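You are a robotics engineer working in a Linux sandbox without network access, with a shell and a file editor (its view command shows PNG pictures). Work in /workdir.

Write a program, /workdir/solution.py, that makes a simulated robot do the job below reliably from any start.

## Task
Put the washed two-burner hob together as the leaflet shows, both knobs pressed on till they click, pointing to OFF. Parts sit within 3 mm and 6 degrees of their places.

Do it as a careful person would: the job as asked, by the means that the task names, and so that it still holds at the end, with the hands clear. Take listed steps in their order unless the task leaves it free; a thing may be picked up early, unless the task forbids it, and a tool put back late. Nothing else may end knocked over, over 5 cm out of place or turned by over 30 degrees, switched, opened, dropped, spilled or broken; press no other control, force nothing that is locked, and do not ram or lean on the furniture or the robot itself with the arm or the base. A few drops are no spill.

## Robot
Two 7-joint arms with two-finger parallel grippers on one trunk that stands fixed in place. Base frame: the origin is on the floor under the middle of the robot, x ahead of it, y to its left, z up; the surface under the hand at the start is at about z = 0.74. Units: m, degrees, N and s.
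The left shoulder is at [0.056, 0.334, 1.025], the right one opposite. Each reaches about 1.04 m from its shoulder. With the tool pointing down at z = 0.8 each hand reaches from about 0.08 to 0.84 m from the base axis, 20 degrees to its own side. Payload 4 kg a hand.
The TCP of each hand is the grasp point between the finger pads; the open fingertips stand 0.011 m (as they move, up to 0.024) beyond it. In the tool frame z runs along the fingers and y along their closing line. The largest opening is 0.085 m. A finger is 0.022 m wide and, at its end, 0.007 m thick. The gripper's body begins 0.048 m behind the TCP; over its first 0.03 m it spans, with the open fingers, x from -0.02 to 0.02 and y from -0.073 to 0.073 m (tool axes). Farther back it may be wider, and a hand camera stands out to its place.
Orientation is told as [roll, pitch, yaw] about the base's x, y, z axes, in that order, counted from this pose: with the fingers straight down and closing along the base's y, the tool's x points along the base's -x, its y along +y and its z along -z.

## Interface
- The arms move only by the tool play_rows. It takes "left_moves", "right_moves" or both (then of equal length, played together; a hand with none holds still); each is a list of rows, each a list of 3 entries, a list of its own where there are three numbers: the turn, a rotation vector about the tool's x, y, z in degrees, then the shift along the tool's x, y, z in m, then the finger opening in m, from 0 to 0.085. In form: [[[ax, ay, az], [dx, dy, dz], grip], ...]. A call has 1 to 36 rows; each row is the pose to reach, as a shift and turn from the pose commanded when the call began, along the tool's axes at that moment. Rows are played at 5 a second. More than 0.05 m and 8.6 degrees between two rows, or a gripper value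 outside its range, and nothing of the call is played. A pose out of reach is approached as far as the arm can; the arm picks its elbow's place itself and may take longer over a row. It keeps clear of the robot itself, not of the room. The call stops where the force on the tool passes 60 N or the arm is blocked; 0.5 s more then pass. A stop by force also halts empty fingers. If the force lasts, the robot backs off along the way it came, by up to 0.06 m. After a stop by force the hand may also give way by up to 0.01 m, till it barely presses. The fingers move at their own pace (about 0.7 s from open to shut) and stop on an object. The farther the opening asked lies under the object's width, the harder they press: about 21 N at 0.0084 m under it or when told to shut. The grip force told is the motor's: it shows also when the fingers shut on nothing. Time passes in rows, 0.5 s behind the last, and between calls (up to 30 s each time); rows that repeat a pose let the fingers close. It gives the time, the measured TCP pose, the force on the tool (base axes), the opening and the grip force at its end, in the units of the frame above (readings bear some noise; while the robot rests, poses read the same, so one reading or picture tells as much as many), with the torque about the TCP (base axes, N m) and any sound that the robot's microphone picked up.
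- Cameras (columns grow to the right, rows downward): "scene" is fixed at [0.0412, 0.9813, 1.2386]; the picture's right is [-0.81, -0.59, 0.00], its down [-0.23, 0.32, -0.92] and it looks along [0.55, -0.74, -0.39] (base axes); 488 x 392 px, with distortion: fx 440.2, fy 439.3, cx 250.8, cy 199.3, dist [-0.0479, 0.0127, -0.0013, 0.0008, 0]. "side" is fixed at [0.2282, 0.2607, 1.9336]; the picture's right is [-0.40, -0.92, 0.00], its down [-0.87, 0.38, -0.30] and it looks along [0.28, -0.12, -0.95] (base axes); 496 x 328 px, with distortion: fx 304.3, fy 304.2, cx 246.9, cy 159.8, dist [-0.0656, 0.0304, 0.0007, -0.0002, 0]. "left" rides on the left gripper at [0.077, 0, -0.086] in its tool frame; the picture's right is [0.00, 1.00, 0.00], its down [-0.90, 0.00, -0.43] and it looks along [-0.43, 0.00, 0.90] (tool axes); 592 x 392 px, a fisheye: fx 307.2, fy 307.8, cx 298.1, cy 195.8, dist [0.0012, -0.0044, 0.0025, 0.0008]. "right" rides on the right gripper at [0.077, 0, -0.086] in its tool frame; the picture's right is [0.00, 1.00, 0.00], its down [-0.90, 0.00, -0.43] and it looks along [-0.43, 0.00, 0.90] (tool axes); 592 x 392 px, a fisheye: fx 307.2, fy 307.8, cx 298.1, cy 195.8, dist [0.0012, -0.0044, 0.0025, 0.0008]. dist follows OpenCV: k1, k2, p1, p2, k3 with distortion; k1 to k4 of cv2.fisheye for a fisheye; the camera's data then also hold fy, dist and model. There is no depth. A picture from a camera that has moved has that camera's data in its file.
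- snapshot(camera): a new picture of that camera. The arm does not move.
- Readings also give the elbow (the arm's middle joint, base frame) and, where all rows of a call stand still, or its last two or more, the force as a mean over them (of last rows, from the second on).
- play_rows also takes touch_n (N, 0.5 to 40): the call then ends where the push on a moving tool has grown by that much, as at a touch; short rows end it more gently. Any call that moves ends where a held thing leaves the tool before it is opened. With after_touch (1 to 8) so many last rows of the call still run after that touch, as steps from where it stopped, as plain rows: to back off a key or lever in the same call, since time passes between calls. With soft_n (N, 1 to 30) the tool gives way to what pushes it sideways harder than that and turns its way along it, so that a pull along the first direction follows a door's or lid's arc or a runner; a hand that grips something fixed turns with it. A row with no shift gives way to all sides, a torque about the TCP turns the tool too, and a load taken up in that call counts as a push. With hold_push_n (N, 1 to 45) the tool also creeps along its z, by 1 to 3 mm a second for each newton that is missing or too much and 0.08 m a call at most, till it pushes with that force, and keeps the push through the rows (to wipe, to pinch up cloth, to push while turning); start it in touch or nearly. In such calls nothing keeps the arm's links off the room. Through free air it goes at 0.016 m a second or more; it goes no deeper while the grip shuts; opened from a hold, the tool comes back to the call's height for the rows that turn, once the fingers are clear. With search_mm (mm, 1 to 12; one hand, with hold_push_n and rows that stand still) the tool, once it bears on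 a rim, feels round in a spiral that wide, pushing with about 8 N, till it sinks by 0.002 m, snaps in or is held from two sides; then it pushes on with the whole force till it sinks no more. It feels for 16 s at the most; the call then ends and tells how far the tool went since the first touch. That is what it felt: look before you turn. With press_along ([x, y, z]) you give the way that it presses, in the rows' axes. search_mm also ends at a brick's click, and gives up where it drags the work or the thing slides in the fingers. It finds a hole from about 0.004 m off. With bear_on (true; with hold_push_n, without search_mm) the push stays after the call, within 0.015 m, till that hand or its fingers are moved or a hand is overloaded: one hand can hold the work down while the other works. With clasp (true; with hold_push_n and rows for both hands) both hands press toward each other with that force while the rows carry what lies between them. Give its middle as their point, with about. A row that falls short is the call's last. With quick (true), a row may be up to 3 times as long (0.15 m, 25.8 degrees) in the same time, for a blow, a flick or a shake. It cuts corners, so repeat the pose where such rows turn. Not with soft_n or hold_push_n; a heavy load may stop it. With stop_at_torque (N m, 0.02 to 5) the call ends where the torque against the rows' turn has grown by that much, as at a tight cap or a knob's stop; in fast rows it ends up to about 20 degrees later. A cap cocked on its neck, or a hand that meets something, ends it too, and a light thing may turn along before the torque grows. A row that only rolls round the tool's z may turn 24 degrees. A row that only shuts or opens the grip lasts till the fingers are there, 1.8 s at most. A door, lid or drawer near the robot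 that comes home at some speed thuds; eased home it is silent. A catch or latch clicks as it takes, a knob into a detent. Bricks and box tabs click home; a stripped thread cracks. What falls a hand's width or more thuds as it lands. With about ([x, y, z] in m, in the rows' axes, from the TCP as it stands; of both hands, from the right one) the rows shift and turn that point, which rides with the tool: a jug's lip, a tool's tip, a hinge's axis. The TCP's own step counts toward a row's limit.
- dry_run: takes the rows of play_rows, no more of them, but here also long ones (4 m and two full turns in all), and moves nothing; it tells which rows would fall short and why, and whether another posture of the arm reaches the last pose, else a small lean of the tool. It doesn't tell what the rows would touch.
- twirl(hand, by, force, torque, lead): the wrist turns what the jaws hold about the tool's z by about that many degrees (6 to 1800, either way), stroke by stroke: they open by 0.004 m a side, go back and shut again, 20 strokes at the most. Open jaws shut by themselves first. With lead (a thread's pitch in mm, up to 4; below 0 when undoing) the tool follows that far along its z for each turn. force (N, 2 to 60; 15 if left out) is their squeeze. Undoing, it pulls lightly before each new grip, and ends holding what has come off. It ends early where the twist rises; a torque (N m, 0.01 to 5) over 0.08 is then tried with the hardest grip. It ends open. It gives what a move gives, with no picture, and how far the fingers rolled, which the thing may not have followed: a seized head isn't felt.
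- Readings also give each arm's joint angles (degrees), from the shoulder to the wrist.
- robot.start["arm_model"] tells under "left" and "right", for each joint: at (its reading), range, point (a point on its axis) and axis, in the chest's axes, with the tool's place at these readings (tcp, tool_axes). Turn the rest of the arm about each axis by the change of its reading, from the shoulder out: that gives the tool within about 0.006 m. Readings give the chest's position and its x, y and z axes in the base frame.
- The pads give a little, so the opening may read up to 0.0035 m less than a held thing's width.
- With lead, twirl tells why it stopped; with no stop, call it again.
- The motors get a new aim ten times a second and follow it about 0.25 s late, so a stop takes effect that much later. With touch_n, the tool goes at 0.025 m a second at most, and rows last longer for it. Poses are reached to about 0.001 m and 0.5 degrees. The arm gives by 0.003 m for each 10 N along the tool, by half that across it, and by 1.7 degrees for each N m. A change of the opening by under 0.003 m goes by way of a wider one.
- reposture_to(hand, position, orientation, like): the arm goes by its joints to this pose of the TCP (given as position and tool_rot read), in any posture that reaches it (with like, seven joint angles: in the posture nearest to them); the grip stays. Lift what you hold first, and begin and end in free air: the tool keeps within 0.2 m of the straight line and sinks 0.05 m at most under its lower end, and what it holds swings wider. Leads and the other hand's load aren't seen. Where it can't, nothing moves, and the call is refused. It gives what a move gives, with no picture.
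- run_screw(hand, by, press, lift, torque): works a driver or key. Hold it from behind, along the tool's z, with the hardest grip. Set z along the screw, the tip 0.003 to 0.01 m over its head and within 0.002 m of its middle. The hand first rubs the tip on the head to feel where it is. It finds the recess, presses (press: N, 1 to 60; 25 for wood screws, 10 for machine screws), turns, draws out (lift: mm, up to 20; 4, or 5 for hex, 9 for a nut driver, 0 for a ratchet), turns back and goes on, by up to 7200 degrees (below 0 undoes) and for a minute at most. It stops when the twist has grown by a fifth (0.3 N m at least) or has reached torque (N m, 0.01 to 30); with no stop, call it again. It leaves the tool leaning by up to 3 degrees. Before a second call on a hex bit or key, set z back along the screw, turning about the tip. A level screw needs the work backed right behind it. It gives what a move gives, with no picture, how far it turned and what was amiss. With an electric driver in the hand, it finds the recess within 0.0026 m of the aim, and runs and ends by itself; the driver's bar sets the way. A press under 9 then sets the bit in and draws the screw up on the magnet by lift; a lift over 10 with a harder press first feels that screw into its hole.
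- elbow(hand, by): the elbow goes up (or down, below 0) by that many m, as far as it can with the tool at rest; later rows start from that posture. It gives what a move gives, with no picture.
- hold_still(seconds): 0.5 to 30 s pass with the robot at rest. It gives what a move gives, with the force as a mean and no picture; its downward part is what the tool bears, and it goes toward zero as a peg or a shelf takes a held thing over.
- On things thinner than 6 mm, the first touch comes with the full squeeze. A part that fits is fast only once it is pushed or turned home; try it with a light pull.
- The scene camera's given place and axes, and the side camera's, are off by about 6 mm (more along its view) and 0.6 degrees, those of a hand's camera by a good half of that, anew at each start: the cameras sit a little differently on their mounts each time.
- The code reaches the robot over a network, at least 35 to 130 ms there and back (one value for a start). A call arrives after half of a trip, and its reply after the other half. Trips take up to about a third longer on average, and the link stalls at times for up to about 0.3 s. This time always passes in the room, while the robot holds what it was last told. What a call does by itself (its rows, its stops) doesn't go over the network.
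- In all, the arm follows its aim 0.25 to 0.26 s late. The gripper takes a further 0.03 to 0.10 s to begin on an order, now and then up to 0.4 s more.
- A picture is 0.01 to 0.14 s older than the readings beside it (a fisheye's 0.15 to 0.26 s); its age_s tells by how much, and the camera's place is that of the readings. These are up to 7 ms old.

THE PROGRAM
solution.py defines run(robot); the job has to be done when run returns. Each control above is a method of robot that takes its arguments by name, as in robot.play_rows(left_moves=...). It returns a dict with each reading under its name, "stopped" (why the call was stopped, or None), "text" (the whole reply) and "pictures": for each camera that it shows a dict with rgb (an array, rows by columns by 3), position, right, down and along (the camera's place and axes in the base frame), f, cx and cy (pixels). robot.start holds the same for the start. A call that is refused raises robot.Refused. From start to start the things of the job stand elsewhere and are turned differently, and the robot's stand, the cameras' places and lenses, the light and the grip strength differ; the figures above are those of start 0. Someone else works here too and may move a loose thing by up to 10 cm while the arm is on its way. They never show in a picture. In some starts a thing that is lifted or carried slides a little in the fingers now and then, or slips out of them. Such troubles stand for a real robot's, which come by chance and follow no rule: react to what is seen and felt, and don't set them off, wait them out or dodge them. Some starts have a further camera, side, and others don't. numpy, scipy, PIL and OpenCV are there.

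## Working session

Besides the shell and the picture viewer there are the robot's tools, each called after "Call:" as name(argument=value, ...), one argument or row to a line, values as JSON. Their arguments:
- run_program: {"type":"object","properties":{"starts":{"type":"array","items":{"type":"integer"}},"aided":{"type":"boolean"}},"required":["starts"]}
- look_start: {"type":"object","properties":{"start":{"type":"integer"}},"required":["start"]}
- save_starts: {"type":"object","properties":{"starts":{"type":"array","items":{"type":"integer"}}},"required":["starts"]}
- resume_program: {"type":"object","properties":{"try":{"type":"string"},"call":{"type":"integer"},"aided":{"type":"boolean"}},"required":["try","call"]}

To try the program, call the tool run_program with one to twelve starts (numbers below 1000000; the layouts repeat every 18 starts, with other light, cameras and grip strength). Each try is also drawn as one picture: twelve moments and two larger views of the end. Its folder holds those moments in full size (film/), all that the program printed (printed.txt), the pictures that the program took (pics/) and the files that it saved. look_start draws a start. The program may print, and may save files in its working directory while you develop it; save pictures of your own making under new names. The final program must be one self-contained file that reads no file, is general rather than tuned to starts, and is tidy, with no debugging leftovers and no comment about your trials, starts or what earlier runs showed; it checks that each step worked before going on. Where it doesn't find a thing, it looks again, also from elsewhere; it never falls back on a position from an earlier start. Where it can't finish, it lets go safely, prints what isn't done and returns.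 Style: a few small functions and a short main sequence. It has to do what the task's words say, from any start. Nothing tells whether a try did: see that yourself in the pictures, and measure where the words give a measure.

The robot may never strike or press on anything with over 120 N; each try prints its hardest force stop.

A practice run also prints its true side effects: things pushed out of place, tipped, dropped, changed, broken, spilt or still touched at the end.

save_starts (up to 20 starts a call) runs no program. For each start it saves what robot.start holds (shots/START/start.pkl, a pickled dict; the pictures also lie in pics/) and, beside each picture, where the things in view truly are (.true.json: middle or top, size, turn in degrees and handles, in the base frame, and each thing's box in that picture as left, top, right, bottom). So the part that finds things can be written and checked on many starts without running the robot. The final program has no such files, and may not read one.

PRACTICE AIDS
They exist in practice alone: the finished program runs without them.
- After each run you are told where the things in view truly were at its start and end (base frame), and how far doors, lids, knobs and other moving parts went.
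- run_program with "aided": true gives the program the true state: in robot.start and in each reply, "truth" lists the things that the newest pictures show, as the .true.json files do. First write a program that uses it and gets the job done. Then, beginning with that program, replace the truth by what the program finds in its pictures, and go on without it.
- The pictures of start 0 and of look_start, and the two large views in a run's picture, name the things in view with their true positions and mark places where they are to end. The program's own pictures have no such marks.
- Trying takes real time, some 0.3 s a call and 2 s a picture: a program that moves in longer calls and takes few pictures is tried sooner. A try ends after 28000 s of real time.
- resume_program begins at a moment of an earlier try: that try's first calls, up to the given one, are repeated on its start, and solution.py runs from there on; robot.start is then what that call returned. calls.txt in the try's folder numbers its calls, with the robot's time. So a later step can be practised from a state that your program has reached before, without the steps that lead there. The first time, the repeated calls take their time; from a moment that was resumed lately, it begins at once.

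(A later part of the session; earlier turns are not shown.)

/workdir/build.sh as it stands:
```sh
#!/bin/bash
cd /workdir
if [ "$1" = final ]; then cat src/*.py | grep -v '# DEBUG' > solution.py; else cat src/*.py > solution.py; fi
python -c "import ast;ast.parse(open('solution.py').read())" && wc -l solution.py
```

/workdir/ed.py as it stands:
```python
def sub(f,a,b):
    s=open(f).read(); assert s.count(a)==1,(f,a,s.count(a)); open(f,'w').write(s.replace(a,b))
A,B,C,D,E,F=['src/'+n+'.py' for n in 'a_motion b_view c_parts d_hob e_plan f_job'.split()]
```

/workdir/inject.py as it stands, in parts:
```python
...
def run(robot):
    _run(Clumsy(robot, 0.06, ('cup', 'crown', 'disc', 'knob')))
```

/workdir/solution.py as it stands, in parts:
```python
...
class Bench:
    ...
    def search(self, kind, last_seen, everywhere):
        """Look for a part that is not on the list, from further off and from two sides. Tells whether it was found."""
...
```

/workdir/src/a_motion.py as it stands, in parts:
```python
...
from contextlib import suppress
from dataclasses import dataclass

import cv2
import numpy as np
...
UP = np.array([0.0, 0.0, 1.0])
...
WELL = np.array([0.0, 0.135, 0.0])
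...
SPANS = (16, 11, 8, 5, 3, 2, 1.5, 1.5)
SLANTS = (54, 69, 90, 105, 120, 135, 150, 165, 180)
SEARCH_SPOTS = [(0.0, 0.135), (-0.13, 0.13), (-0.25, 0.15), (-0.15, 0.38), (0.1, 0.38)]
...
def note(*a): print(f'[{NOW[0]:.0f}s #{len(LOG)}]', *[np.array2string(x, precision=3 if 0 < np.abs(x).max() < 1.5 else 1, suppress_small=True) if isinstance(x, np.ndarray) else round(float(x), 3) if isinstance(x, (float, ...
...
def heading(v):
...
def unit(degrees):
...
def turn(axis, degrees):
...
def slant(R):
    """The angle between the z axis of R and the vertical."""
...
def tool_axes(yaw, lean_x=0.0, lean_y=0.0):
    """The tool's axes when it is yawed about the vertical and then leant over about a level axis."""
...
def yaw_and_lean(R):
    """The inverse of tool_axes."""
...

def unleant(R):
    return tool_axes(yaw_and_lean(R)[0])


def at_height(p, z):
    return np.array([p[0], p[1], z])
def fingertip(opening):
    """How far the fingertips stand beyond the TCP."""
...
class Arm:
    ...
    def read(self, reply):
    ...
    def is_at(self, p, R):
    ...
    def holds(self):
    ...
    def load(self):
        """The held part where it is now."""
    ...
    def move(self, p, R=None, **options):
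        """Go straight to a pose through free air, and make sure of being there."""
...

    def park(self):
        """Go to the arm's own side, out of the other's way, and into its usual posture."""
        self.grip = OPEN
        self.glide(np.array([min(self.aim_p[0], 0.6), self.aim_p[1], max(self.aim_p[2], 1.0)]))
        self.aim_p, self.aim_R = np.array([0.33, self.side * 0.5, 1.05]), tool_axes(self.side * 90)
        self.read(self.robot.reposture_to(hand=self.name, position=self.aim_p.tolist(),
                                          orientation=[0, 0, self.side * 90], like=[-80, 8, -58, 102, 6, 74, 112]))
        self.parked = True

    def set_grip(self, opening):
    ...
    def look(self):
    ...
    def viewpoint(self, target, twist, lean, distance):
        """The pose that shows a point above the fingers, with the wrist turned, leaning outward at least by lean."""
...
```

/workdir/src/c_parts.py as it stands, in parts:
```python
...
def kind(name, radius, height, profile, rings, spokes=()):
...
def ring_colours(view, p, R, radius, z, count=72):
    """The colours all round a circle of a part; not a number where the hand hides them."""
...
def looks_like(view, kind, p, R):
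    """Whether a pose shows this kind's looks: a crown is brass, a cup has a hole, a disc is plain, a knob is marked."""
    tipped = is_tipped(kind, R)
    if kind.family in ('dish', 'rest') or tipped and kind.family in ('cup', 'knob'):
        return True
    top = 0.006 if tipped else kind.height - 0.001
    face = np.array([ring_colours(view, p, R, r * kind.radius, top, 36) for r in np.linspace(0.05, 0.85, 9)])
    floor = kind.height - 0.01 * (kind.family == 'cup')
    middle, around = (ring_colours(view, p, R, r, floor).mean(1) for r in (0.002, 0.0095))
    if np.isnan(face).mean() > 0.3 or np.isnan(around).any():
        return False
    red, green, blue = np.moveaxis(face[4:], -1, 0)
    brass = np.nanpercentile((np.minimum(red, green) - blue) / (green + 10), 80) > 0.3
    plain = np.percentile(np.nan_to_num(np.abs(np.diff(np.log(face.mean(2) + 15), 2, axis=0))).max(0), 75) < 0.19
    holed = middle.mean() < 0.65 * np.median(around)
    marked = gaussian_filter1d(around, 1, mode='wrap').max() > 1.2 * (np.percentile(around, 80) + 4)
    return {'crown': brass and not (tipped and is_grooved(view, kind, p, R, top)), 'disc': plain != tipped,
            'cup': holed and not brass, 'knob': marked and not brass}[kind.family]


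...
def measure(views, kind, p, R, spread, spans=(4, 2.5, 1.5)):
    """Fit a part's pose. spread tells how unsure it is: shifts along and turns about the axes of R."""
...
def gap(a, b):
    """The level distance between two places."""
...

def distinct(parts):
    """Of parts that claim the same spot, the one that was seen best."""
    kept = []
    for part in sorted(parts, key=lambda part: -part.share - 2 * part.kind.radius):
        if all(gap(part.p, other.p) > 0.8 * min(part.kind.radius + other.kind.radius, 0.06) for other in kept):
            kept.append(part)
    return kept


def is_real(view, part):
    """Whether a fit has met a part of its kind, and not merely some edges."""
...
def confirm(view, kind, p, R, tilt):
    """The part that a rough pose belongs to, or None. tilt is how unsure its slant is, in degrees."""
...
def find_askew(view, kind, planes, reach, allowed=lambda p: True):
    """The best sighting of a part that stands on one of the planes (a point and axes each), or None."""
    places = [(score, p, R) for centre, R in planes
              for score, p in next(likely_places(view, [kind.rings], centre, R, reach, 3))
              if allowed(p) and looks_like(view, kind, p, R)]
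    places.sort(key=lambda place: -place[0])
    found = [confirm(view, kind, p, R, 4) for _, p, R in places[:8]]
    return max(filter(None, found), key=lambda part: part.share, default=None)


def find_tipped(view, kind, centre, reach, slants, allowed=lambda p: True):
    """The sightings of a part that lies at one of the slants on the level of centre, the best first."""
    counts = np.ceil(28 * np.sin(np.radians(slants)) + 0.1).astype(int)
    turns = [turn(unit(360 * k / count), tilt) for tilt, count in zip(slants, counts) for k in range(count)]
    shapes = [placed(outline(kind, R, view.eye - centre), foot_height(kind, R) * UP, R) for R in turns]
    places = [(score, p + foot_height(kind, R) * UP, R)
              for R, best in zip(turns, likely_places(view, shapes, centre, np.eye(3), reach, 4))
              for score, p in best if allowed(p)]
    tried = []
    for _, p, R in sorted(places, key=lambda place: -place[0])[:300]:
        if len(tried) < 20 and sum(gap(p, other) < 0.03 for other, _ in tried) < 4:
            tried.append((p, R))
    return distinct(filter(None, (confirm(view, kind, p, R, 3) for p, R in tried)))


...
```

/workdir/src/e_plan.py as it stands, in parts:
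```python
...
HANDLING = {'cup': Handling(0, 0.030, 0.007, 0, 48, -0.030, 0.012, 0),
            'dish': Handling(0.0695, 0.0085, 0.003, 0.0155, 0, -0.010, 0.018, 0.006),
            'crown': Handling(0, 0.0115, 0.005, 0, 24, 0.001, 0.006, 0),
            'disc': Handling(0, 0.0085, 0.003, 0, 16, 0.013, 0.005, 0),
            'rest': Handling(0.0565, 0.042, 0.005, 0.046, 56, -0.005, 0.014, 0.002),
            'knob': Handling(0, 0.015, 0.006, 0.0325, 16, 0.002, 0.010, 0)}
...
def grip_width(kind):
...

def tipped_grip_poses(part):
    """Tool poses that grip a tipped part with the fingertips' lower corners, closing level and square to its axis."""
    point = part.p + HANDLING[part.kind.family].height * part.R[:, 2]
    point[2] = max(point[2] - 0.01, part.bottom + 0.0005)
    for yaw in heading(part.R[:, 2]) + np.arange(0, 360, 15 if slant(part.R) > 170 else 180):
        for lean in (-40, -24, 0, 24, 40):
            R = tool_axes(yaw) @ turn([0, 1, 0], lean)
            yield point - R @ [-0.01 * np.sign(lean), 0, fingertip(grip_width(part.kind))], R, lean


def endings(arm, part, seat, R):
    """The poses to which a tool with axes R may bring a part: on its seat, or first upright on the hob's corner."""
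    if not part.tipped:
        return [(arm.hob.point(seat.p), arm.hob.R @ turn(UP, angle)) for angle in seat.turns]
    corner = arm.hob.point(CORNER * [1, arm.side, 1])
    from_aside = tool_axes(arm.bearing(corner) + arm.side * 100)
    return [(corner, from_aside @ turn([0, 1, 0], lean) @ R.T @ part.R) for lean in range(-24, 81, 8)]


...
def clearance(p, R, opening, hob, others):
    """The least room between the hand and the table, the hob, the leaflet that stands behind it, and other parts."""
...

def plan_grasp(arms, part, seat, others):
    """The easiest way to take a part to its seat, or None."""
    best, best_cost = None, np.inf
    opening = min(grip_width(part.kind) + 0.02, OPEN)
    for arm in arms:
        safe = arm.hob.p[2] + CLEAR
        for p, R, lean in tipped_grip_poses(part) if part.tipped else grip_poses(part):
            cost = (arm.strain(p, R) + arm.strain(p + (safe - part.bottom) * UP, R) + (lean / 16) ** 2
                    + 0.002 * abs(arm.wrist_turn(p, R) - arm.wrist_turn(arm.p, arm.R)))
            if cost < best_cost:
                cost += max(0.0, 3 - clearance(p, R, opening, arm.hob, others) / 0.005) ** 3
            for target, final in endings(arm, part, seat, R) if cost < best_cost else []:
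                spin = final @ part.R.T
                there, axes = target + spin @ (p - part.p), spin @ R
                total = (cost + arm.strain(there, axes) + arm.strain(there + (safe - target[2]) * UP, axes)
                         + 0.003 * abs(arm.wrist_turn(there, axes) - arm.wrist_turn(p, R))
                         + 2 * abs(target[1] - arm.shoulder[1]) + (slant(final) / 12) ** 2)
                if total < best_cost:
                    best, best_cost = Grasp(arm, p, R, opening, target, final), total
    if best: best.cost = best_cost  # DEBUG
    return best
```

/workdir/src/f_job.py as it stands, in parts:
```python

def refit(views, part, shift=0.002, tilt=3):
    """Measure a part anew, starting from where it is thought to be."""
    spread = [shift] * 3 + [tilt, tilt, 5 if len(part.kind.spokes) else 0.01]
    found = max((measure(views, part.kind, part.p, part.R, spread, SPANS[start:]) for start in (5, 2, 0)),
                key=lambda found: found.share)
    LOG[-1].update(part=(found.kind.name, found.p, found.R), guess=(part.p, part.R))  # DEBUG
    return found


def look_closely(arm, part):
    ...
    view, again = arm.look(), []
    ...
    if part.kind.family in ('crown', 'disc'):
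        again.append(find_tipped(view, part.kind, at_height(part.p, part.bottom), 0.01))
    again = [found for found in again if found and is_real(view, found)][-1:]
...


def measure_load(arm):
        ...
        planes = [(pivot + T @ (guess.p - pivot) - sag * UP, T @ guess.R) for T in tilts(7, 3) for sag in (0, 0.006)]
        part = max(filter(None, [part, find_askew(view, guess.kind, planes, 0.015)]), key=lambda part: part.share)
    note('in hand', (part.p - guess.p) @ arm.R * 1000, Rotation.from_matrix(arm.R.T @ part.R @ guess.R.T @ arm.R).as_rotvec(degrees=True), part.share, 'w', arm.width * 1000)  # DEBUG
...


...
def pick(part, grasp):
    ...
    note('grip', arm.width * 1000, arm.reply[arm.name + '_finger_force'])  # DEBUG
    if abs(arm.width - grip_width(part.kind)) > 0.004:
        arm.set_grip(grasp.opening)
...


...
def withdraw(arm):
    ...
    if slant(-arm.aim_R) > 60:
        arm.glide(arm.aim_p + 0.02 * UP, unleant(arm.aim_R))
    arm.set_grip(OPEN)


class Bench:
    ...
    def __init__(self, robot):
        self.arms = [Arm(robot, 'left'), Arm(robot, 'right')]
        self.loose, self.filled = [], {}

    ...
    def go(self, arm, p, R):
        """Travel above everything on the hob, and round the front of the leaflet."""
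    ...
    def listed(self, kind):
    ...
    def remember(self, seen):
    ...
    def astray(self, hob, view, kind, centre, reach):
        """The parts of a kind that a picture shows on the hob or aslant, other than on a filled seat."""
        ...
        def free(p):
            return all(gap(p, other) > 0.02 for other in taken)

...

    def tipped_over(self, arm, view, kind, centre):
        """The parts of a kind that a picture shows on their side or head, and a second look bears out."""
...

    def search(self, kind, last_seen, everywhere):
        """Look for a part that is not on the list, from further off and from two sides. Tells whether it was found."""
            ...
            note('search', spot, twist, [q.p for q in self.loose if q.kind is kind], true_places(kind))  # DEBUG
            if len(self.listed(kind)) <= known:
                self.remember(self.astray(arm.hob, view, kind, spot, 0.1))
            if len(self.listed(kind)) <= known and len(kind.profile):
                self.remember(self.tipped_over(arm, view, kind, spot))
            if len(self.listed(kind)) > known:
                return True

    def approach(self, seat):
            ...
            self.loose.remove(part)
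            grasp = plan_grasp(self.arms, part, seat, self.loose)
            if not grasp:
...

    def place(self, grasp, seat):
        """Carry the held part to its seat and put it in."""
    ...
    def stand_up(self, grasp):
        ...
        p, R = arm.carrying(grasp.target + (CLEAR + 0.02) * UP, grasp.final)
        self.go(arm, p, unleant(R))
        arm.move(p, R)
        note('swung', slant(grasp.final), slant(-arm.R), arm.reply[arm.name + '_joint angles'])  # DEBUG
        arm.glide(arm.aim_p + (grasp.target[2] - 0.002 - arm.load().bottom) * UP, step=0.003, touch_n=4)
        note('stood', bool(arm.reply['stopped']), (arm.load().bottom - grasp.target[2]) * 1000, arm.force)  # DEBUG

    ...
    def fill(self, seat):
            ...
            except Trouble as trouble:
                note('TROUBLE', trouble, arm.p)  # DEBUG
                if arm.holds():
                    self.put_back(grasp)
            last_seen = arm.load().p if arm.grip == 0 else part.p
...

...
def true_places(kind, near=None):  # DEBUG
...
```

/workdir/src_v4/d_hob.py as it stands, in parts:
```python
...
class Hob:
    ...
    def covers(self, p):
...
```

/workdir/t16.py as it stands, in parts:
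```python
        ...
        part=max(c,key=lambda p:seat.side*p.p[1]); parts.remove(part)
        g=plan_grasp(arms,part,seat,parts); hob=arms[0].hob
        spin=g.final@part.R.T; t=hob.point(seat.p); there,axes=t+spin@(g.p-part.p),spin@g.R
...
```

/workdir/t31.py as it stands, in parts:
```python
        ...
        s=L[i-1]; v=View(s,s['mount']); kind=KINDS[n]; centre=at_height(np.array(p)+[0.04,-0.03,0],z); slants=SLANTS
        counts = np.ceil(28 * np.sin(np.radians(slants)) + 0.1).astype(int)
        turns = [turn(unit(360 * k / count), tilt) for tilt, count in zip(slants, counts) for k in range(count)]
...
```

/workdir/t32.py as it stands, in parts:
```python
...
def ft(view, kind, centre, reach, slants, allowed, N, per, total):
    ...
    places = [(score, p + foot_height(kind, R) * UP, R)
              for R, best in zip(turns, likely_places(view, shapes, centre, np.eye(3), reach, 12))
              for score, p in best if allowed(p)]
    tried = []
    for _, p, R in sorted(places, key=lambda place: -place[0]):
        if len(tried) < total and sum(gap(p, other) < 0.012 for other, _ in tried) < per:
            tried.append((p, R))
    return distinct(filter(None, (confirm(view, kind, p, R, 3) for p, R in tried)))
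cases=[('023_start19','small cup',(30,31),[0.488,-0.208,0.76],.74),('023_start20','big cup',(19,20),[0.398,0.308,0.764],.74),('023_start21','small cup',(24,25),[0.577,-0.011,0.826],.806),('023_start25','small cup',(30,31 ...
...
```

```bash
cd /workdir && cat > e1.py <<'EOF'
exec(open('ed.py').read())
sub(A,"SLANTS = (54, 69, 90, 105, 120, 135, 150, 165, 180)","SLANTS = [(69, 92, 180), (54, 80, 105, 120, 135, 150, 165)]")
sub(C,"np.ceil(28 * np.sin","np.ceil(44 * np.sin")
sub(C,"centre, np.eye(3), reach, 4))","centre, np.eye(3), reach, 12))")
sub(C,'''    for _, p, R in sorted(places, key=lambda place: -place[0])[:300]:
        if len(tried) < 20 and sum(gap(p, other) < 0.03 for other, _ in tried) < 4:''','''    for _, p, R in sorted(places, key=lambda place: -place[0]):
        if len(tried) < 40 and sum(gap(p, other) < 0.012 for other, _ in tried) < 3:''')
sub(C,'''    """The sightings of a part that lies at one of the slants on the level of centre, the best first."""''','''    """The best sighting of a part that lies at one of the slants on the level of centre, or None."""''')
sub(C,'''    return distinct(filter(None, (confirm(view, kind, p, R, 3) for p, R in tried)))''','''    return best_seen(confirm(view, kind, p, R, 3) for p, R in tried)''')
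sub(C,'''    found = [confirm(view, kind, p, R, 4) for _, p, R in places[:8]]
    return max(filter(None, found), key=lambda part: part.share, default=None)
''','''    return best_seen(confirm(view, kind, p, R, 4) for _, p, R in places[:8])
''')
sub(C,'''def distinct(parts):''','''def best_seen(parts):
    return max(filter(None, parts), key=lambda part: part.share, default=None)


def distinct(parts):''')
sub(C,'''    if kind.family in ('dish', 'rest') or tipped and kind.family in ('cup', 'knob'):
        return True
''','''    if kind.family in ('dish', 'rest') or tipped and kind.family == 'cup':
        return True
    if tipped and kind.family == 'knob':
        body, ground = (ring_colours(view, p + 0.011 * R[:, 2], view.axes, r, 0).mean(1) for r in (0.01, 0.026))
        return np.median(body) < 0.7 * np.median(ground)
''')
sub(A,'''        self.aim_p, self.aim_R = np.array([0.33, self.side * 0.5, 1.05]), tool_axes(self.side * 90)
        self.read(self.robot.reposture_to(hand=self.name, position=self.aim_p.tolist(),
                                          orientation=[0, 0, self.side * 90], like=[-80, 8, -58, 102, 6, 74, 112]))
        self.parked = True
''','''        self.reposture(np.array([0.33, self.side * 0.5, 1.05]), self.side * 90, [-80, 8, -58, 102, 6, 74, 112])
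        self.parked = True
''')
sub(A,'''    def park(self):''','''    def reposture(self, p, yaw, like):
        """Go by the joints to a pose with the tool pointing down, in a posture like the one given."""
        self.read(self.robot.reposture_to(hand=self.name, position=p.tolist(), orientation=[0, 0, yaw], like=like))
        self.aim_p, self.aim_R = (p, tool_axes(yaw)) if self.is_at(p, tool_axes(yaw)) else (self.p, self.R)

    def park(self):''')
sub(A,'''def unleant(R):
    return tool_axes(yaw_and_lean(R)[0])


''','')
sub(F,"unleant(arm.aim_R))","tool_axes(yaw_and_lean(arm.aim_R)[0]))")
sub(F,'''        self.go(arm, p, unleant(R))
        arm.move(p, R)
''','''        high, yaw = p + 0.08 * UP, yaw_and_lean(R)[0]
        self.go(arm, high, tool_axes(yaw))
        arm.reposture(high, yaw, [-20, 30, -42, 95, 26, 62, 55])
        arm.move(p, step=0.025)
        arm.move(p, R)
''')
sub(F,"grasp.target[2] - 0.002 - arm.load().bottom","grasp.target[2] - 0.008 - arm.load().bottom")
sub(F,'''def refit(views, part, shift=0.002, tilt=3):''','''def refit(views, part, shift=0.002, tilt=3, starts=(5, 2, 0)):''')
sub(F,'''    found = max((measure(views, part.kind, part.p, part.R, spread, SPANS[start:]) for start in (5, 2, 0)),
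                key=lambda found: found.share)
''','''    found = best_seen(measure(views, part.kind, part.p, part.R, spread, SPANS[start:]) for start in starts)
''')
sub(F,"part = max(filter(None, [part, find_askew(view, guess.kind, planes, 0.015)]), key=lambda part: part.share)","part = best_seen([part, find_askew(view, guess.kind, planes, 0.015)])")
sub(F,"at_height(part.p, part.bottom), 0.01))","at_height(part.p, part.bottom), 0.01, [180]))")
sub(F,"if abs(arm.width - grip_width(part.kind)) > 0.004:","if not arm.holds() or abs(arm.width - grip_width(part.kind)) > 0.004 and not part.tipped:")
sub(F,"return all(gap(p, other) > 0.02 for other in taken)","return all(gap(p, other) > 0.04 for other in taken)")
s=open(F).read()
i=s.index("    def tipped_over"); j=s.index("    def search")
s=s[:i]+'''    def suspects(self, hob, view, kind, centre):
        """What may be a part of this kind that has fallen: on the hob, aslant, or tipped over."""
        yield from self.astray(hob, view, kind, centre, 0.1)
        known = [(part.p, 0.025) for part in self.loose] + [(hob.point(side * WELL), 0.012) for side in (1, -1)]
        for slants, z in product(SLANTS if len(kind.profile) else [], (hob.table, hob.p[2])):
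            yield find_tipped(view, kind, at_height(centre, z), 0.15, slants,
                              lambda p: hob.covers(p) == (z > hob.table) and all(gap(p, q) > r for q, r in known))

    def bears_out(self, arm, part):
        """Look at a suspect from another side, and list it if it is there."""
        self.go(arm, *arm.viewpoint(part.p, 110, 5, 0.25))
        view = arm.look()
        note('suspect', part.p, slant(part.R), part.share, true_places(part.kind))  # DEBUG
        part = refit([view], part, 0.004, starts=[2])
        note('  again', part.p, slant(part.R), part.share, is_real(view, part))  # DEBUG
        if is_real(view, part):
            self.remember([part])
            return True

'''+s[j:]
open(F,'w').write(s)
sub(F,'''            if len(self.listed(kind)) <= known:
                self.remember(self.astray(arm.hob, view, kind, spot, 0.1))
            if len(self.listed(kind)) <= known and len(kind.profile):
                self.remember(self.tipped_over(arm, view, kind, spot))
            if len(self.listed(kind)) > known:
                return True
''','''            suspects = filter(None, self.suspects(arm.hob, view, kind, spot))
            if len(self.listed(kind)) > known or any(self.bears_out(arm, part) for part in suspects):
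                return True
''')
sub(A,"from dataclasses import dataclass\n","from dataclasses import dataclass\nfrom itertools import product\n")
sub(F,"self.loose, self.filled = [], {}","self.loose, self.filled, self.failed = [], {}, []")
sub(F,"plan_grasp(self.arms, part, seat, self.loose)","plan_grasp(self.arms, part, seat, self.loose, self.failed)")
sub(F,'''                note('TROUBLE', trouble, arm.p)  # DEBUG
''','''                note('TROUBLE', trouble, arm.p)  # DEBUG
                self.failed.append(grasp)
''')
sub(E,'''def plan_grasp(arms, part, seat, others):
    """The easiest way to take a part to its seat, or None."""''','''def plan_grasp(arms, part, seat, others, failed):
    """The easiest way to take a part to its seat, other than one that has failed; or None."""''')
sub(E,'''                cost += max(0.0, 3 - clearance(p, R, opening, arm.hob, others) / 0.005) ** 3
''','''                room = clearance(p, R, opening, arm.hob, others)
                cost += (max(0.0, 3 - room / 0.005) ** 3 + 50 * (room < 0)
                         + 10 * sum(gap(p, old.p) < 0.02 and np.trace(R.T @ old.R) > 2.85 for old in failed))
''')
s=open(E).read()
i=s.index("def tipped_grip_poses"); j=s.index("def endings")
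s=s[:i]+'''def tipped_grip_poses(part):
    """Tool poses that grip a tipped part with the fingertips' lower corners, closing on a level line."""
    axis = part.R[:, 2]
    for yaw in heading(axis) + np.arange(0, 360, 15):
        endwise = (axis @ unit(yaw + 90)) ** 2
        point = part.p + np.interp(endwise, [0, 1], [HANDLING[part.kind.family].height, part.kind.height / 2]) * axis
        point[2] = max(point[2] - 0.01, part.bottom + 0.0005)
        for lean in (-40, -24, 0, 24, 40):
            R = tool_axes(yaw) @ turn([0, 1, 0], lean)
            yield point - R @ [-0.01 * np.sign(lean), 0, fingertip(grip_width(part.kind))], R, lean


'''+s[j:]
open(E,'w').write(s)
EOF
python e1.py && cat t10.py | head -30; sed -i 's/plan_grasp(arms,part,seat,parts)/plan_grasp(arms,part,seat,parts,[])/' t10.py t16.py
```

```text
exec(open('dev.py').read())
import json,time
class Rb: pass
def layout(st):
    S=pickle.load(open(f'shots/{st}/start.pkl','rb')); rb=Rb(); rb.start=S
    T={}
    for f in glob.glob(f'shots/{st}/pics/*.true.json'):
        j=json.load(open(f)); j=j if isinstance(j,list) else j.get('things',j)
        for t in j: T[t['name'],tuple(t['centre'])]=t
    T=list(T.values())
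    hc=[t for t in T if 'hob' in t['name']][0]['centre']
    arms=[Arm(rb,'left'),Arm(rb,'right')]
    for a in arms: a.hob=Hob([hc[0]+0.02,hc[1],0.806],0)
    return arms,[Part(KINDS[n],q,turn(UP,t['yaw']+(90 if n=='knob' else 45)),1) for n,q,t in truth_parts(T)]
if __name__=='__main__':
  for st in range(18):
    arms,parts=layout(st)
    out=[]; t0=time.time(); n0=len(parts)
    for fam in HANDLING:
      for side in (1,-1):
        seat=Seat(arms[0].hob,fam,side)
        c=[p for p in parts if p.kind is seat.kind]
        if not c: continue
        part=max(c,key=lambda p:side*p.p[1]); parts.remove(part)
        g=plan_grasp(arms,part,seat,parts)
        if fam not in ('dish','rest'): continue
        far=Part(part.kind,part.p+[0.1,0,0],part.R,1); g2=plan_grasp(arms,far,seat,[])
        if g is None: out.append(f'{fam}:NONE {part.p[:2]}'); continue
        cl=clearance(g.p,g.R,g.opening,g.arm.hob,parts)
        out.append(f"{fam[:2]}{'' if g.arm.side==side else '!'} {part.p[:2].round(2)} l{slant(-g.R):.0f} c{cl*1000:.0f} {g.cost:.1f} far:{'-' if g2 is None else round(slant(-g2.R))}")
```

```bash
cd /workdir && ./build.sh && sed "s/0.06, ('cup', 'crown', 'disc', 'knob')/0.12, ('cup', 'knob')/" inject.py >> solution.py && echo "STEPS = [s for s in STEPS if s[0] in ('cup', 'knob')]" >> solution.py && cat > summ3.py <<'EOF'
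import sys,glob,re
from collections import Counter
for d in sorted(glob.glob('runs/'+sys.argv[1]+'*')):
    L=open(d+'/notes.txt').read().splitlines(); out=[]; cur=None
    for l in L:
        l=re.sub(r'np.float64|array','',l)
        if '=====' in l:
            cur=[l.split('===== ')[1],[]]; out.append(cur); continue
        if cur is None: continue
        e=cur[1]; w=l.split('] ',1)[1] if '] ' in l else l
        if w.startswith('INJECT'):
            odd=eval(l[l.index('] [',l.index('INJECT'))+2:]); e.append('INJ'+str(sorted({o[3] for o in odd}))[1:-1])
        elif w.startswith('TROUBLE'):
            e.append('drop' if 'left the tool' in w or 'slipped' in w else 'moved' if 'no longer' in w else 'reach' if 'out of reach' in w else 'bump' if 'force on' in w or 'met some' in w else 'nohold' if 'get hold' in w else 'askew' if 'askew' in w else 'noin' if 'not go in' in w else w[:60])
        elif w.startswith('search'): e.append('s')
        elif w.startswith('  again'): e.append(('Y' if 'True' in w else 'n')+str(round(float(w.split()[-3]))))
        elif w.startswith('swung'): e.append('swing'+str(round(float(w.split()[1]))))
        elif w.startswith('grip'): e.append('g')
        elif w.startswith('push'): e.append('push')
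        elif w.startswith('check'): e.append('c')
        elif w.startswith('STOP') and not re.search('left the tool|it sank',w): e.append(w[:70])
    print('##',d[5:],L[-1].split(']')[0][1:],open(d+'/printed.txt').read().strip().split('Not done')[0][:200].strip())
    for t,e in out:
        if e not in (['g','c'],['c']): print('    ',t+':',' '.join(e)[:400])
EOF
```

```text
1197 solution.py
```

Call:
run_program(
  starts=[0,1,2,3,4,5,6,7],
  aided=true,
)

```text
start 0: the program ran to its end; ended at 599 s after 380 calls; force stops 0; side effects: none; picture: runs/027_start0/film.png
truly, at the start (base frame, m): big burner cup middle [0.479, 0.561, 0.758], turned 19.0 degrees; spill dish middle [0.673, 0.562, 0.746], turned 87.0 degrees; big flame crown middle [0.461, -0.004, 0.748], turned -94.0 degrees; big burner disc middle [0.459, 0.408, 0.747], turned -116.0 degrees; pot rest middle [0.893, 0.491, 0.763], turned 169.0 degrees; small burner cup middle [0.446, -0.109, 0.758], turned -61.0 degrees; spill dish middle [0.584, -0.239, 0.746], turned -91.0 degrees; small flame crown middle [0.476, 0.311, 0.748], turned 3.0 degrees; small burner disc middle [0.447, -0.22, 0.747], turned 79.0 degrees; pot rest middle [0.792, -0.311, 0.763], turned 46.0 degrees; control knob middle [0.424, 0.084, 0.751], turned -16.0 degrees; control knob middle [0.485, 0.121, 0.751], turned -79.0 degrees; two-burner hob middle [0.671, 0.122, 0.779], turned -90.0 degrees
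truly, at the end (base frame, m): big burner cup middle [0.692, 0.258, 0.794], turned -10.0 degrees; spill dish middle [0.673, 0.562, 0.746], turned 87.0 degrees; big flame crown middle [0.461, -0.004, 0.748], turned -94.0 degrees; big burner disc middle [0.459, 0.408, 0.747], turned -116.0 degrees; pot rest middle [0.893, 0.491, 0.763], turned 169.0 degrees; small burner cup middle [0.692, -0.012, 0.794], turned -61.0 degrees; spill dish middle [0.584, -0.239, 0.746], turned -91.0 degrees; small flame crown middle [0.476, 0.311, 0.748], turned 3.0 degrees; small burner disc middle [0.447, -0.22, 0.747], turned 79.0 degrees; pot rest middle [0.792, -0.311, 0.763], turned 46.0 degrees; control knob middle [0.557, 0.072, 0.819], turned -89.0 degrees; control knob middle [0.557, 0.172, 0.819], turned -90.0 degrees

start 1: the program ran to its end; ended at 3082 s after 1041 calls; force stops 0; side effects: hob2 cup big on the floor; picture: runs/027_start1/film.png
truly, at the start (base frame, m): big burner cup middle [0.436, 0.263, 0.758], turned 152.0 degrees; spill dish middle [0.615, 0.354, 0.746], turned -69.0 degrees; big flame crown middle [0.463, -0.13, 0.748], turned -110.0 degrees; big burner disc middle [0.464, 0.374, 0.747], turned -11.0 degrees; pot rest middle [0.835, 0.395, 0.763], turned -104.0 degrees; small burner cup middle [0.46, -0.267, 0.758], turned -69.0 degrees; spill dish middle [0.601, -0.417, 0.746], turned -94.0 degrees; small flame crown middle [0.44, 0.171, 0.748], turned -27.0 degrees; small burner disc middle [0.473, -0.345, 0.747], turned 7.0 degrees; pot rest middle [0.838, -0.486, 0.763], turned -16.0 degrees; control knob middle [0.491, 0.059, 0.751], turned 93.0 degrees; control knob middle [0.463, -0.033, 0.751], turned -140.0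 degrees; two-burner hob middle [0.671, -0.027, 0.779], turned -90.0 degrees
truly, at the end (base frame, m): big burner cup middle [0.368, 0.367, 0.018], turned 139.0 degrees; spill dish middle [0.615, 0.354, 0.746], turned -69.0 degrees; big flame crown middle [0.463, -0.13, 0.748], turned -110.0 degrees; big burner disc middle [0.464, 0.374, 0.747], turned -11.0 degrees; pot rest middle [0.835, 0.395, 0.763], turned -104.0 degrees; small burner cup middle [0.46, -0.267, 0.758], turned -69.0 degrees; spill dish middle [0.601, -0.417, 0.746], turned -94.0 degrees; small flame crown middle [0.439, 0.169, 0.748], turned -26.0 degrees; small burner disc middle [0.473, -0.345, 0.747], turned 7.0 degrees; pot rest middle [0.838, -0.486, 0.763], turned -16.0 degrees; control knob middle [0.491, 0.059, 0.751], turned 93.0 degrees; control knob middle [0.463, -0.033, 0.751], turned -140.0 degrees
Stopped: no big cup was found
Not done: left cup, right cup, left knob, right knob

start 2: the program ran to its end; ended at 1187 s after 592 calls; force stops 0; side effects: hob2 knob small on the floor; picture: runs/027_start2/film.png
truly, at the start (base frame, m): big burner cup middle [0.421, 0.312, 0.758], turned -75.0 degrees; spill dish middle [0.56, 0.514, 0.746], turned 72.0 degrees; big flame crown middle [0.399, -0.05, 0.748], turned -82.0 degrees; big burner disc middle [0.381, 0.408, 0.747], turned -59.0 degrees; pot rest middle [0.783, 0.463, 0.763], turned -81.0 degrees; small burner cup middle [0.371, -0.169, 0.758], turned 13.0 degrees; spill dish middle [0.535, -0.326, 0.746], turned -90.0 degrees; small flame crown middle [0.403, 0.165, 0.748], turned -93.0 degrees; small burner disc middle [0.4, -0.267, 0.747], turned -130.0 degrees; pot rest middle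 [0.745, -0.351, 0.763], turned 47.0 degrees; control knob middle [0.376, 0.039, 0.751], turned 101.0 degrees; control knob middle [0.436, 0.039, 0.751], turned 30.0 degrees; two-burner hob middle [0.621, 0.073, 0.779], turned -90.0 degrees
truly, at the end (base frame, m): big burner cup middle [0.64, 0.208, 0.794], turned 102.0 degrees; spill dish middle [0.56, 0.514, 0.746], turned 72.0 degrees; big flame crown middle [0.399, -0.05, 0.748], turned -82.0 degrees; big burner disc middle [0.384, 0.415, 0.747], turned -43.0 degrees; pot rest middle [0.783, 0.463, 0.763], turned -81.0 degrees; small burner cup middle [0.641, -0.063, 0.794], turned 13.0 degrees; spill dish middle [0.535, -0.326, 0.746], turned -90.0 degrees; small flame crown middle [0.403, 0.165, 0.748], turned -93.0 degrees; small burner disc middle [0.4, -0.267, 0.747], turned -130.0 degrees; pot rest middle [0.745, -0.351, 0.763], turned 47.0 degrees; control knob middle [0.507, 0.123, 0.819], turned -91.0 degrees; control knob middle [0.038, -0.575, 0.011], turned -100.0 degrees
Stopped: the left arm did not get to [0.517 0.123 1.002]: out of reach
Not done: right knob

start 3: the program ran to its end; ended at 498 s after 296 calls; force stops 0; side effects: none; picture: runs/027_start3/film.png
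truly, at the start (base frame, m): big burner cup middle [0.464, 0.269, 0.758], turned -167.0 degrees; spill dish middle [0.662, 0.514, 0.746], turned -78.0 degrees; big flame crown middle [0.472, 0.018, 0.748], turned -83.0 degrees; big burner disc middle [0.433, 0.438, 0.747], turned -103.0 degrees; pot rest middle [0.915, 0.52, 0.763], turned -164.0 degrees; small burner cup middle [0.452, -0.094, 0.758], turned 66.0 degrees; spill dish middle [0.589, -0.309, 0.746], turned -89.0 degrees; small flame crown middle [0.455, 0.524, 0.748], turned 114.0 degrees; small burner disc middle [0.454, -0.177, 0.747], turned 100.0 degrees; pot rest middle [0.805, -0.279, 0.763], turned 10.0 degrees; control knob middle [0.46, 0.096, 0.751], turned 109.0 degrees; control knob middle [0.482, 0.167, 0.751], turned -110.0 degrees; two-burner hob middle [0.671, 0.122, 0.779], turned -90.0 degrees
truly, at the end (base frame, m): big burner cup middle [0.691, 0.258, 0.794], turned -155.0 degrees; spill dish middle [0.662, 0.514, 0.746], turned -78.0 degrees; big flame crown middle [0.472, 0.018, 0.748], turned -83.0 degrees; big burner disc middle [0.433, 0.438, 0.747], turned -103.0 degrees; pot rest middle [0.915, 0.52, 0.763], turned -164.0 degrees; small burner cup middle [0.691, -0.012, 0.794], turned 66.0 degrees; spill dish middle [0.589, -0.309, 0.746], turned -89.0 degrees; small flame crown middle [0.455, 0.524, 0.748], turned 114.0 degrees; small burner disc middle [0.454, -0.177, 0.747], turned 100.0 degrees; pot rest middle [0.805, -0.279, 0.763], turned 10.0 degrees; control knob middle [0.557, 0.073, 0.819], turned -90.0 degrees; control knob middle [0.557, 0.173, 0.819], turned -90.0 degrees

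start 4: the program ran to its end; ended at 452 s after 284 calls; force stops 0; side effects: none; picture: runs/027_start4/film.png
truly, at the start (base frame, m): big burner cup middle [0.354, 0.185, 0.758], turned -162.0 degrees; spill dish middle [0.509, 0.355, 0.746], turned -98.0 degrees; big flame crown middle [0.366, -0.171, 0.748], turned -87.0 degrees; big burner disc middle [0.359, 0.369, 0.747], turned -84.0 degrees; pot rest middle [0.729, 0.41, 0.763], turned -129.0 degrees; small burner cup middle [0.343, -0.29, 0.758], turned 1.0 degrees; spill dish middle [0.501, -0.411, 0.746], turned -88.0 degrees; small flame crown middle [0.355, 0.101, 0.748], turned -102.0 degrees; small burner disc middle [0.369, -0.435, 0.747], turned 41.0 degrees; pot rest middle [0.77, -0.444, 0.763], turned 84.0 degrees; control knob middle [0.347, 0.027, 0.751], turned 50.0 degrees; control knob middle [0.377, -0.036, 0.751], turned -57.0 degrees; two-burner hob middle [0.571, -0.027, 0.779], turned -90.0 degrees
truly, at the end (base frame, m): big burner cup middle [0.591, 0.107, 0.794], turned -156.0 degrees; spill dish middle [0.509, 0.355, 0.746], turned -98.0 degrees; big flame crown middle [0.366, -0.171, 0.748], turned -87.0 degrees; big burner disc middle [0.359, 0.369, 0.747], turned -84.0 degrees; pot rest middle [0.729, 0.41, 0.763], turned -129.0 degrees; small burner cup middle [0.591, -0.162, 0.794], turned 15.0 degrees; spill dish middle [0.501, -0.411, 0.746], turned -88.0 degrees; small flame crown middle [0.355, 0.101, 0.748], turned -102.0 degrees; small burner disc middle [0.369, -0.435, 0.747], turned 41.0 degrees; pot rest middle [0.77, -0.444, 0.763], turned 84.0 degrees; control knob middle [0.457, 0.023, 0.819], turned -90.0 degrees; control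 knob middle [0.457, -0.077, 0.819], turned -90.0 degrees

start 5: the program ran to its end; ended at 610 s after 370 calls; force stops 0; side effects: none; picture: runs/027_start5/film.png
truly, at the start (base frame, m): big burner cup middle [0.406, 0.264, 0.758], turned -92.0 degrees; spill dish middle [0.57, 0.586, 0.746], turned -71.0 degrees; big flame crown middle [0.414, 0.013, 0.748], turned -99.0 degrees; big burner disc middle [0.496, 0.422, 0.747], turned -92.0 degrees; pot rest middle [0.821, 0.501, 0.763], turned -108.0 degrees; small burner cup middle [0.388, -0.127, 0.758], turned -162.0 degrees; spill dish middle [0.521, -0.234, 0.746], turned -90.0 degrees; small flame crown middle [0.38, 0.488, 0.748], turned 123.0 degrees; small burner disc middle [0.392, -0.293, 0.747], turned -67.0 degrees; pot rest middle [0.781, -0.277, 0.763], turned -30.0 degrees; control knob middle [0.42, 0.187, 0.751], turned 26.0 degrees; control knob middle [0.424, 0.089, 0.751], turned -173.0 degrees; two-burner hob middle [0.621, 0.123, 0.779], turned -90.0 degrees
truly, at the end (base frame, m): big burner cup middle [0.641, 0.257, 0.794], turned -94.0 degrees; spill dish middle [0.57, 0.586, 0.746], turned -71.0 degrees; big flame crown middle [0.414, 0.013, 0.748], turned -99.0 degrees; big burner disc middle [0.496, 0.422, 0.747], turned -92.0 degrees; pot rest middle [0.821, 0.501, 0.763], turned -108.0 degrees; small burner cup middle [0.641, -0.012, 0.794], turned -162.0 degrees; spill dish middle [0.521, -0.234, 0.746], turned -90.0 degrees; small flame crown middle [0.38, 0.488, 0.748], turned 123.0 degrees; small burner disc middle [0.392, -0.293, 0.747], turned -67.0 degrees; pot rest middle [0.781, -0.277, 0.763], turned -30.0 degrees; control knob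 middle [0.507, 0.173, 0.819], turned -91.0 degrees; control knob middle [0.507, 0.073, 0.819], turned -91.0 degrees

start 6: the program ran to its end; ended at 556 s after 248 calls; force stops 0; side effects: hob2 cup small on the floor; picture: runs/027_start6/film.png
truly, at the start (base frame, m): big burner cup middle [0.349, 0.272, 0.758], turned -95.0 degrees; spill dish middle [0.445, 0.492, 0.746], turned 66.0 degrees; big flame crown middle [0.372, -0.036, 0.748], turned 168.0 degrees; big burner disc middle [0.707, 0.386, 0.747], turned 8.0 degrees; pot rest middle [0.663, 0.53, 0.763], turned -13.0 degrees; small burner cup middle [0.361, -0.118, 0.758], turned 85.0 degrees; spill dish middle [0.525, -0.376, 0.746], turned -76.0 degrees; small flame crown middle [0.329, 0.173, 0.748], turned -29.0 degrees; small burner disc middle [0.374, -0.241, 0.747], turned 26.0 degrees; pot rest middle [0.734, -0.373, 0.763], turned 19.0 degrees; control knob middle [0.361, 0.101, 0.751], turned -20.0 degrees; control knob middle [0.377, 0.044, 0.751], turned -94.0 degrees; two-burner hob middle [0.571, 0.073, 0.779], turned -90.0 degrees
truly, at the end (base frame, m): big burner cup middle [0.591, 0.207, 0.794], turned -88.0 degrees; spill dish middle [0.445, 0.492, 0.746], turned 66.0 degrees; big flame crown middle [0.372, -0.036, 0.748], turned 168.0 degrees; big burner disc middle [0.707, 0.386, 0.747], turned 8.0 degrees; pot rest middle [0.663, 0.53, 0.763], turned -13.0 degrees; spill dish middle [0.525, -0.376, 0.746], turned -76.0 degrees; small flame crown middle [0.329, 0.173, 0.748], turned -29.0 degrees; small burner disc middle [0.374, -0.241, 0.747], turned 26.0 degrees; pot rest middle [0.734, -0.373, 0.763], turned 19.0 degrees; control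 knob middle [0.361, 0.101, 0.751], turned -20.0 degrees; control knob middle [0.377, 0.044, 0.751], turned -94.0 degrees
Stopped: the left arm did not get to [0.199 0.273 0.95 ]: out of reach
Not done: right cup, left knob, right knob

start 7: the program ran to its end; ended at 571 s after 357 calls; force stops 0; side effects: none; picture: runs/027_start7/film.png
truly, at the start (base frame, m): big burner cup middle [0.474, 0.277, 0.758], turned -95.0 degrees; spill dish middle [0.605, 0.465, 0.746], turned -140.0 degrees; big flame crown middle [0.446, -0.092, 0.748], turned -94.0 degrees; big burner disc middle [0.43, 0.439, 0.747], turned -86.0 degrees; pot rest middle [0.917, 0.448, 0.763], turned 62.0 degrees; small burner cup middle [0.445, -0.18, 0.758], turned 162.0 degrees; spill dish middle [0.624, -0.296, 0.746], turned 86.0 degrees; small flame crown middle [0.473, 0.163, 0.748], turned 56.0 degrees; small burner disc middle [0.437, -0.328, 0.747], turned -177.0 degrees; pot rest middle [0.876, -0.29, 0.763], turned 169.0 degrees; control knob middle [0.483, 0.048, 0.751], turned -179.0 degrees; control knob middle [0.42, 0.059, 0.751], turned 14.0 degrees; two-burner hob middle [0.671, 0.073, 0.779], turned -90.0 degrees
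truly, at the end (base frame, m): big burner cup middle [0.691, 0.208, 0.794], turned -110.0 degrees; spill dish middle [0.605, 0.465, 0.746], turned -140.0 degrees; big flame crown middle [0.446, -0.092, 0.748], turned -94.0 degrees; big burner disc middle [0.43, 0.439, 0.747], turned -86.0 degrees; pot rest middle [0.917, 0.448, 0.763], turned 62.0 degrees; small burner cup middle [0.691, -0.063, 0.794], turned 161.0 degrees; spill dish middle [0.624, -0.296, 0.746], turned 86.0 degrees; small flame crown middle [0.473, 0.163, 0.748], turned 56.0 degrees; small burner disc middle [0.437, -0.328, 0.747], turned -177.0 degrees; pot rest middle [0.876, -0.29, 0.763], turned 169.0 degrees; control knob middle [0.557, 0.023, 0.819], turned -89.0 degrees; control knob middle [0.557, 0.123, 0.819], turned -90.0 degrees
```

```bash
cd /workdir; python summ3.py 027
```

```text
## 027_start0 593s #65 
     left big cup: g INJ0 drop s moved s g c
     left knob: g INJ0 drop c c c s g push c c c g c
     right knob: g INJ0, 90 drop s Y90 g swing10 s Y0 g c
## 027_start1 3058s #246 Stopped: no big cup was found
     left big cup: g INJ drop s n77 n104 n110 s n72 s n66 n125 s n90 n80 n72 s n65 n127 s Y71 bump s n71 s n99 s n65 n129 s n80 n74 s n66 s n76 n101 s n53 s n68 n129 s n88 n123 s n63 s Y79 s s n11 s n1 n86 s n14 s n88 n109 s Y79 s n89 s n10 s n1 n88 s n3 s n90 n50 s Y78 s n1 n89 s s n88 s n5 s n92 n106 s Y79 s n88 s n5 s n1 n89 n116 s n1 s n90 n96 s Y71 bump s n92 n59 s s n66 n125 s n81 n80 s n127 s Y71 s n71 s n95 
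## 027_start2 1178s #117 Stopped: the left arm did not get to [0.517 0.123 1.002]: out of reach
     left big cup: g INJ159 drop s n90 Y159 g swing42 s n93 n103 s n98 Y68 g swing2 s Y1 g push c
     left knob: g INJ0, 89 drop s Y1 s s s s s Y1 g c
     right knob: s Y91 g INJ0 drop s n74 n56 n149 s n162 s n70 n79 n149 s n70 n172 s n86 n73 n124 s Y75 s n60 n56 n143 s n89 n151 s Y75 s n14 n56 n91 n56 n151 s n89 Y163 s n90 n155 s Y177 s Y170
## 027_start3 492s #52 
     left big cup: g INJ0 drop s g c
     right knob: g INJ0, 90 drop c c c s Y89 g swing10 s Y1 g push c
## 027_start4 446s #51 
     left big cup: g INJ0 drop s g c
     left knob: g INJ0 drop s g c
     right knob: g INJ0 drop c c c g c
## 027_start5 604s #67 
     left big cup: moved s g INJ0 drop s Y0 g c
     left knob: g INJ0 drop s g c
     right knob: g INJ0, 89 drop c c c s Y90 g swing15 s Y1 g push c
## 027_start6 552s #53 Stopped: the left arm did not get to [0.199 0.273 0.95 ]: out of reach
     left big cup: g INJ0 drop s Y1 g c
     right small cup: g INJ71 drop s Y70 s n66 n59 n118 s n79 n79 s n57 n122 s n85 s n71 n71 n97 s n83 n51 s s n3 n97
## 027_start7 566s #64 
     left big cup: moved s g INJ0 drop c c c s Y0 g c
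     left knob: g INJ0 drop s bump s g c s Y1 g c
     right knob: g INJ0 drop s g c
```

```bash
cd /workdir; c(){ sed -E 's/np.float64|array//g' $1 | cut -c1-210; }; echo 1; c runs/027_start1/notes.txt | sed -n 5,12p; echo 2; c runs/027_start2/notes.txt | grep -A22 "===== right knob" | grep -v "astray \[\]"; echo 6; c runs/027_start6/notes.txt | grep -A18 "===== right small cup" | grep -v "astray \[\]"
```

```text
1
[128s #17] look left [0.436 0.262 0.739] [('small crown', 0.95, 91, 0), ('big cup', 0.9, 1, 0), ('big disc', 0.86, 116, 0)]
[137s #18] near [ 0.205 -0.297 -0.067] 0.9
[140s #18] down False [ 0.454 -0.609  0.359] lean 7.998 twist 251.041 cost 0.723
[142s #18] grip 60.0 42.9
[144s #18] INJECT [0.541 0.198 0.901] []
[148s #18] STOP stopped: the held thing left the tool; the commanded pose is now the measured one
[148s #18] resync left [ 0.167  0.274 -0.192] [0.1 0.2 8.9]
[148s #18] TROUBLE the left arm did not get to [0.69  0.107 0.902]: stopped: the held thing left the tool; the commanded pose is now the measured one [0.541 0.198 0.901]
2
[649s #64] ===== right knob
[666s #65] search [0.508 0.023 0.805] 20 [] [([0.507, 0.123], [0.808, 0.83], -91.0, 0), ([0.454, 0.081], [0.733, 0.778], -61.0, 89)]
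[681s #66] suspect [0.462 0.086 0.757] 94.957 0.676 [([0.507, 0.123], [0.808, 0.83], -91.0, 0), ([0.454, 0.081], [0.733, 0.778], -61.0, 89)]
[681s #66]   again [0.463 0.088 0.76 ] 91.301 0.8 True
[695s #67] look left [0.463 0.088 0.76 ] [('knob', 0.85, 1, 89), ('small crown', 0.85, 98, 0), ('big crown', 0.81, 151, 0)]
[703s #68] near [ 0.3  0.3 -1.7] 0.778
[706s #68] down False [-0.503  1.255  0.133] lean 24.0 twist 33.877 cost 12.501
[708s #68] grip 38.6 24.3
[710s #68] INJECT [0.452 0.079 0.932] [('control knob', [0.507, 0.123, 0.819], 0.808, 0)]
[714s #68] STOP stopped: the held thing left the tool; the commanded pose is now the measured one
[714s #68] resync left [ 0.543 -1.103  0.   ] [-0.09  -0.101 -0.116]
[714s #68] TROUBLE the left arm did not get to [0.451 0.08  0.973]: stopped: the held thing left the tool; the commanded pose is now the measured one [0.452 0.079 0.932]
[723s #69] search [0.464 0.086 0.739] 20 [] [([0.507, 0.123], [0.808, 0.83], -91.0, 0), ([0.038, -0.575], [0.0, 0.022], -100.0, 0)]
[735s #70] suspect [ 0.46  -0.05   0.758] 67.327 0.765 [([0.507, 0.123], [0.808, 0.83], -91.0, 0), ([0.038, -0.575], [0.0, 0.022], -100.0, 0)]
[735s #70]   again [ 0.46  -0.047  0.753] 74.281 0.548 False
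[741s #71] suspect [0.463 0.042 0.755] 61.793 0.768 [([0.507, 0.123], [0.808, 0.83], -91.0, 0), ([0.038, -0.575], [0.0, 0.022], -100.0, 0)]
[741s #71]   again [0.464 0.041 0.76 ] 56.057 0.434 False
[747s #72] suspect [0.493 0.123 0.835] 151.112 0.607 [([0.507, 0.123], [0.808, 0.83], -91.0, 0), ([0.038, -0.575], [0.0, 0.022], -100.0, 0)]
[747s #72]   again [0.492 0.122 0.835] 149.376 0.37 False
[753s #73] search [0.464 0.086 0.739] 200 [] [([0.507, 0.123], [0.808, 0.83], -91.0, 0), ([0.038, -0.575], [0.0, 0.022], -100.0, 0)]
6
[206s #25] ===== right small cup
[219s #26] look right [ 0.361 -0.119  0.739] [('big crown', 0.94, 83, 0), ('small cup', 0.88, 1, 0)]
[229s #27] near [ 0.303 -0.074 -0.262] 0.906
[232s #27] down False [1.107 0.02  0.434] lean 0.009 twist 65.89 cost 0.565
[234s #27] grip 47.6 42.1
[235s #27] INJECT [ 0.453 -0.096  0.905] [('small burner cup', [-0.678, -0.437, 0.02], -0.017, 71), ('small burner cup', [-0.666, -0.416, 0.02], -0.015, 71)]
[240s #27] STOP stopped: the held thing left the tool; the commanded pose is now the measured one
[240s #27] resync right [ 0.224 -0.948 -0.702] [ 0.1 -0.1  8.9]
[240s #27] TROUBLE the right arm did not get to [ 0.591 -0.063  0.906]: stopped: the held thing left the tool; the commanded pose is now the measured one [ 0.453 -0.096  0.905]
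[249s #28] search [ 0.452 -0.096  0.805] 20 [] []
[263s #29] suspect [ 0.402 -0.035  0.754] 73.059 0.775 []
[263s #29]   again [ 0.403 -0.035  0.76 ] 70.156 0.621 True
[275s #30] look left [ 0.403 -0.035  0.76 ] [('knob', 0.99, 141, 0), ('knob', 0.95, 82, 0), ('big crown', 0.75, 31, 0)]
[293s #31] search [ 0.403 -0.035  0.739] 20 [] []
[310s #32] suspect [ 0.511 -0.131  0.817] 66.759 0.707 []
[310s #32]   again [ 0.51  -0.13   0.817] 66.35 0.432 False
[317s #33] suspect [0.41  0.014 0.759] 58.449 0.632 []
```

```bash
cd /workdir && cat > t33.py <<'EOF'
import glob,re,numpy as np
from collections import Counter
car=Counter(); T=[];Fa=[]
for d in sorted(glob.glob('runs/01[5-9]*')+glob.glob('runs/02*')):
    try: L=open(d+'/notes.txt').read().splitlines()
    except: continue
    inj=False; tag=''; hob=None
    for k,l in enumerate(L):
        l=re.sub(r'np.float64|array','',l)
        if '] cal' in l:
            m=re.findall(r'\[([^\]]*)\]',l); hob=np.array(m[2].split(),float)/1000
        if '=====' in l: tag=l.split('===== ')[1]
        if 'INJECT' in l: inj=True
        if '] grip' in l: car[tag.split()[-1]]+=1
        if 'TROUBLE' in l and ('left the tool' in l or 'slipped' in l):
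            if not inj:
                p=np.array(re.findall(r'\[([^\]]*)\]',l)[-1].split(),float)
                nxt=[x for x in L[k:k+6] if 'search' in x or 'check' in x][:1]
                print(d[5:],tag,np.round(p-hob,3),re.findall(r', (\d+)\)',nxt[0]) if nxt else '')
            inj=False
        if '  again' in l:
            w=l.split(); p=np.array(re.findall(r'\[([^\]]*)\]',l)[1].split(),float)
            tp=eval(re.sub(r'np.float64|array','',L[k-1][L[k-1].index('[(') if '[(' in L[k-1] else -2:]))
            true=any(np.hypot(*(np.array(t[0])-p[:2]))<0.025 and abs(t[3]-float(w[-3]))<15 for t in tp)
            if float(w[-3])>42: (T if true else Fa).append((tag.split()[-1],float(w[-2]),w[-1]))
print(car)
print('true',sorted(T)); 
for f in('cup','knob'): print('false',f,len([x for x in Fa if x[0]==f]),sorted([x[1] for x in Fa if x[0]==f and x[2]=='True']))
EOF
python t33.py
```

```text
019_start15 left dish [-0.146  0.426  0.003] ['0', '0']
019_start15 left big crown [-0.24  -0.115  0.08 ] ['0']
019_start15 right small crown [-0.214  0.099  0.083] ['0']
019_start15 right rest [ 0.192 -0.419  0.111] ['0', '0']
019_start15 right rest [-0.033 -0.215  0.114] []
019_start3 right small crown [-0.237  0.399  0.06 ] ['0']Traceback (most recent call last):
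  File "/workdir/t33.py", line 14, in <module>
    if '] grip' in l: car[tag.split()[-1]]+=1
                          ~~~~~~~~~~~^^^^
IndexError: list index out of range
```

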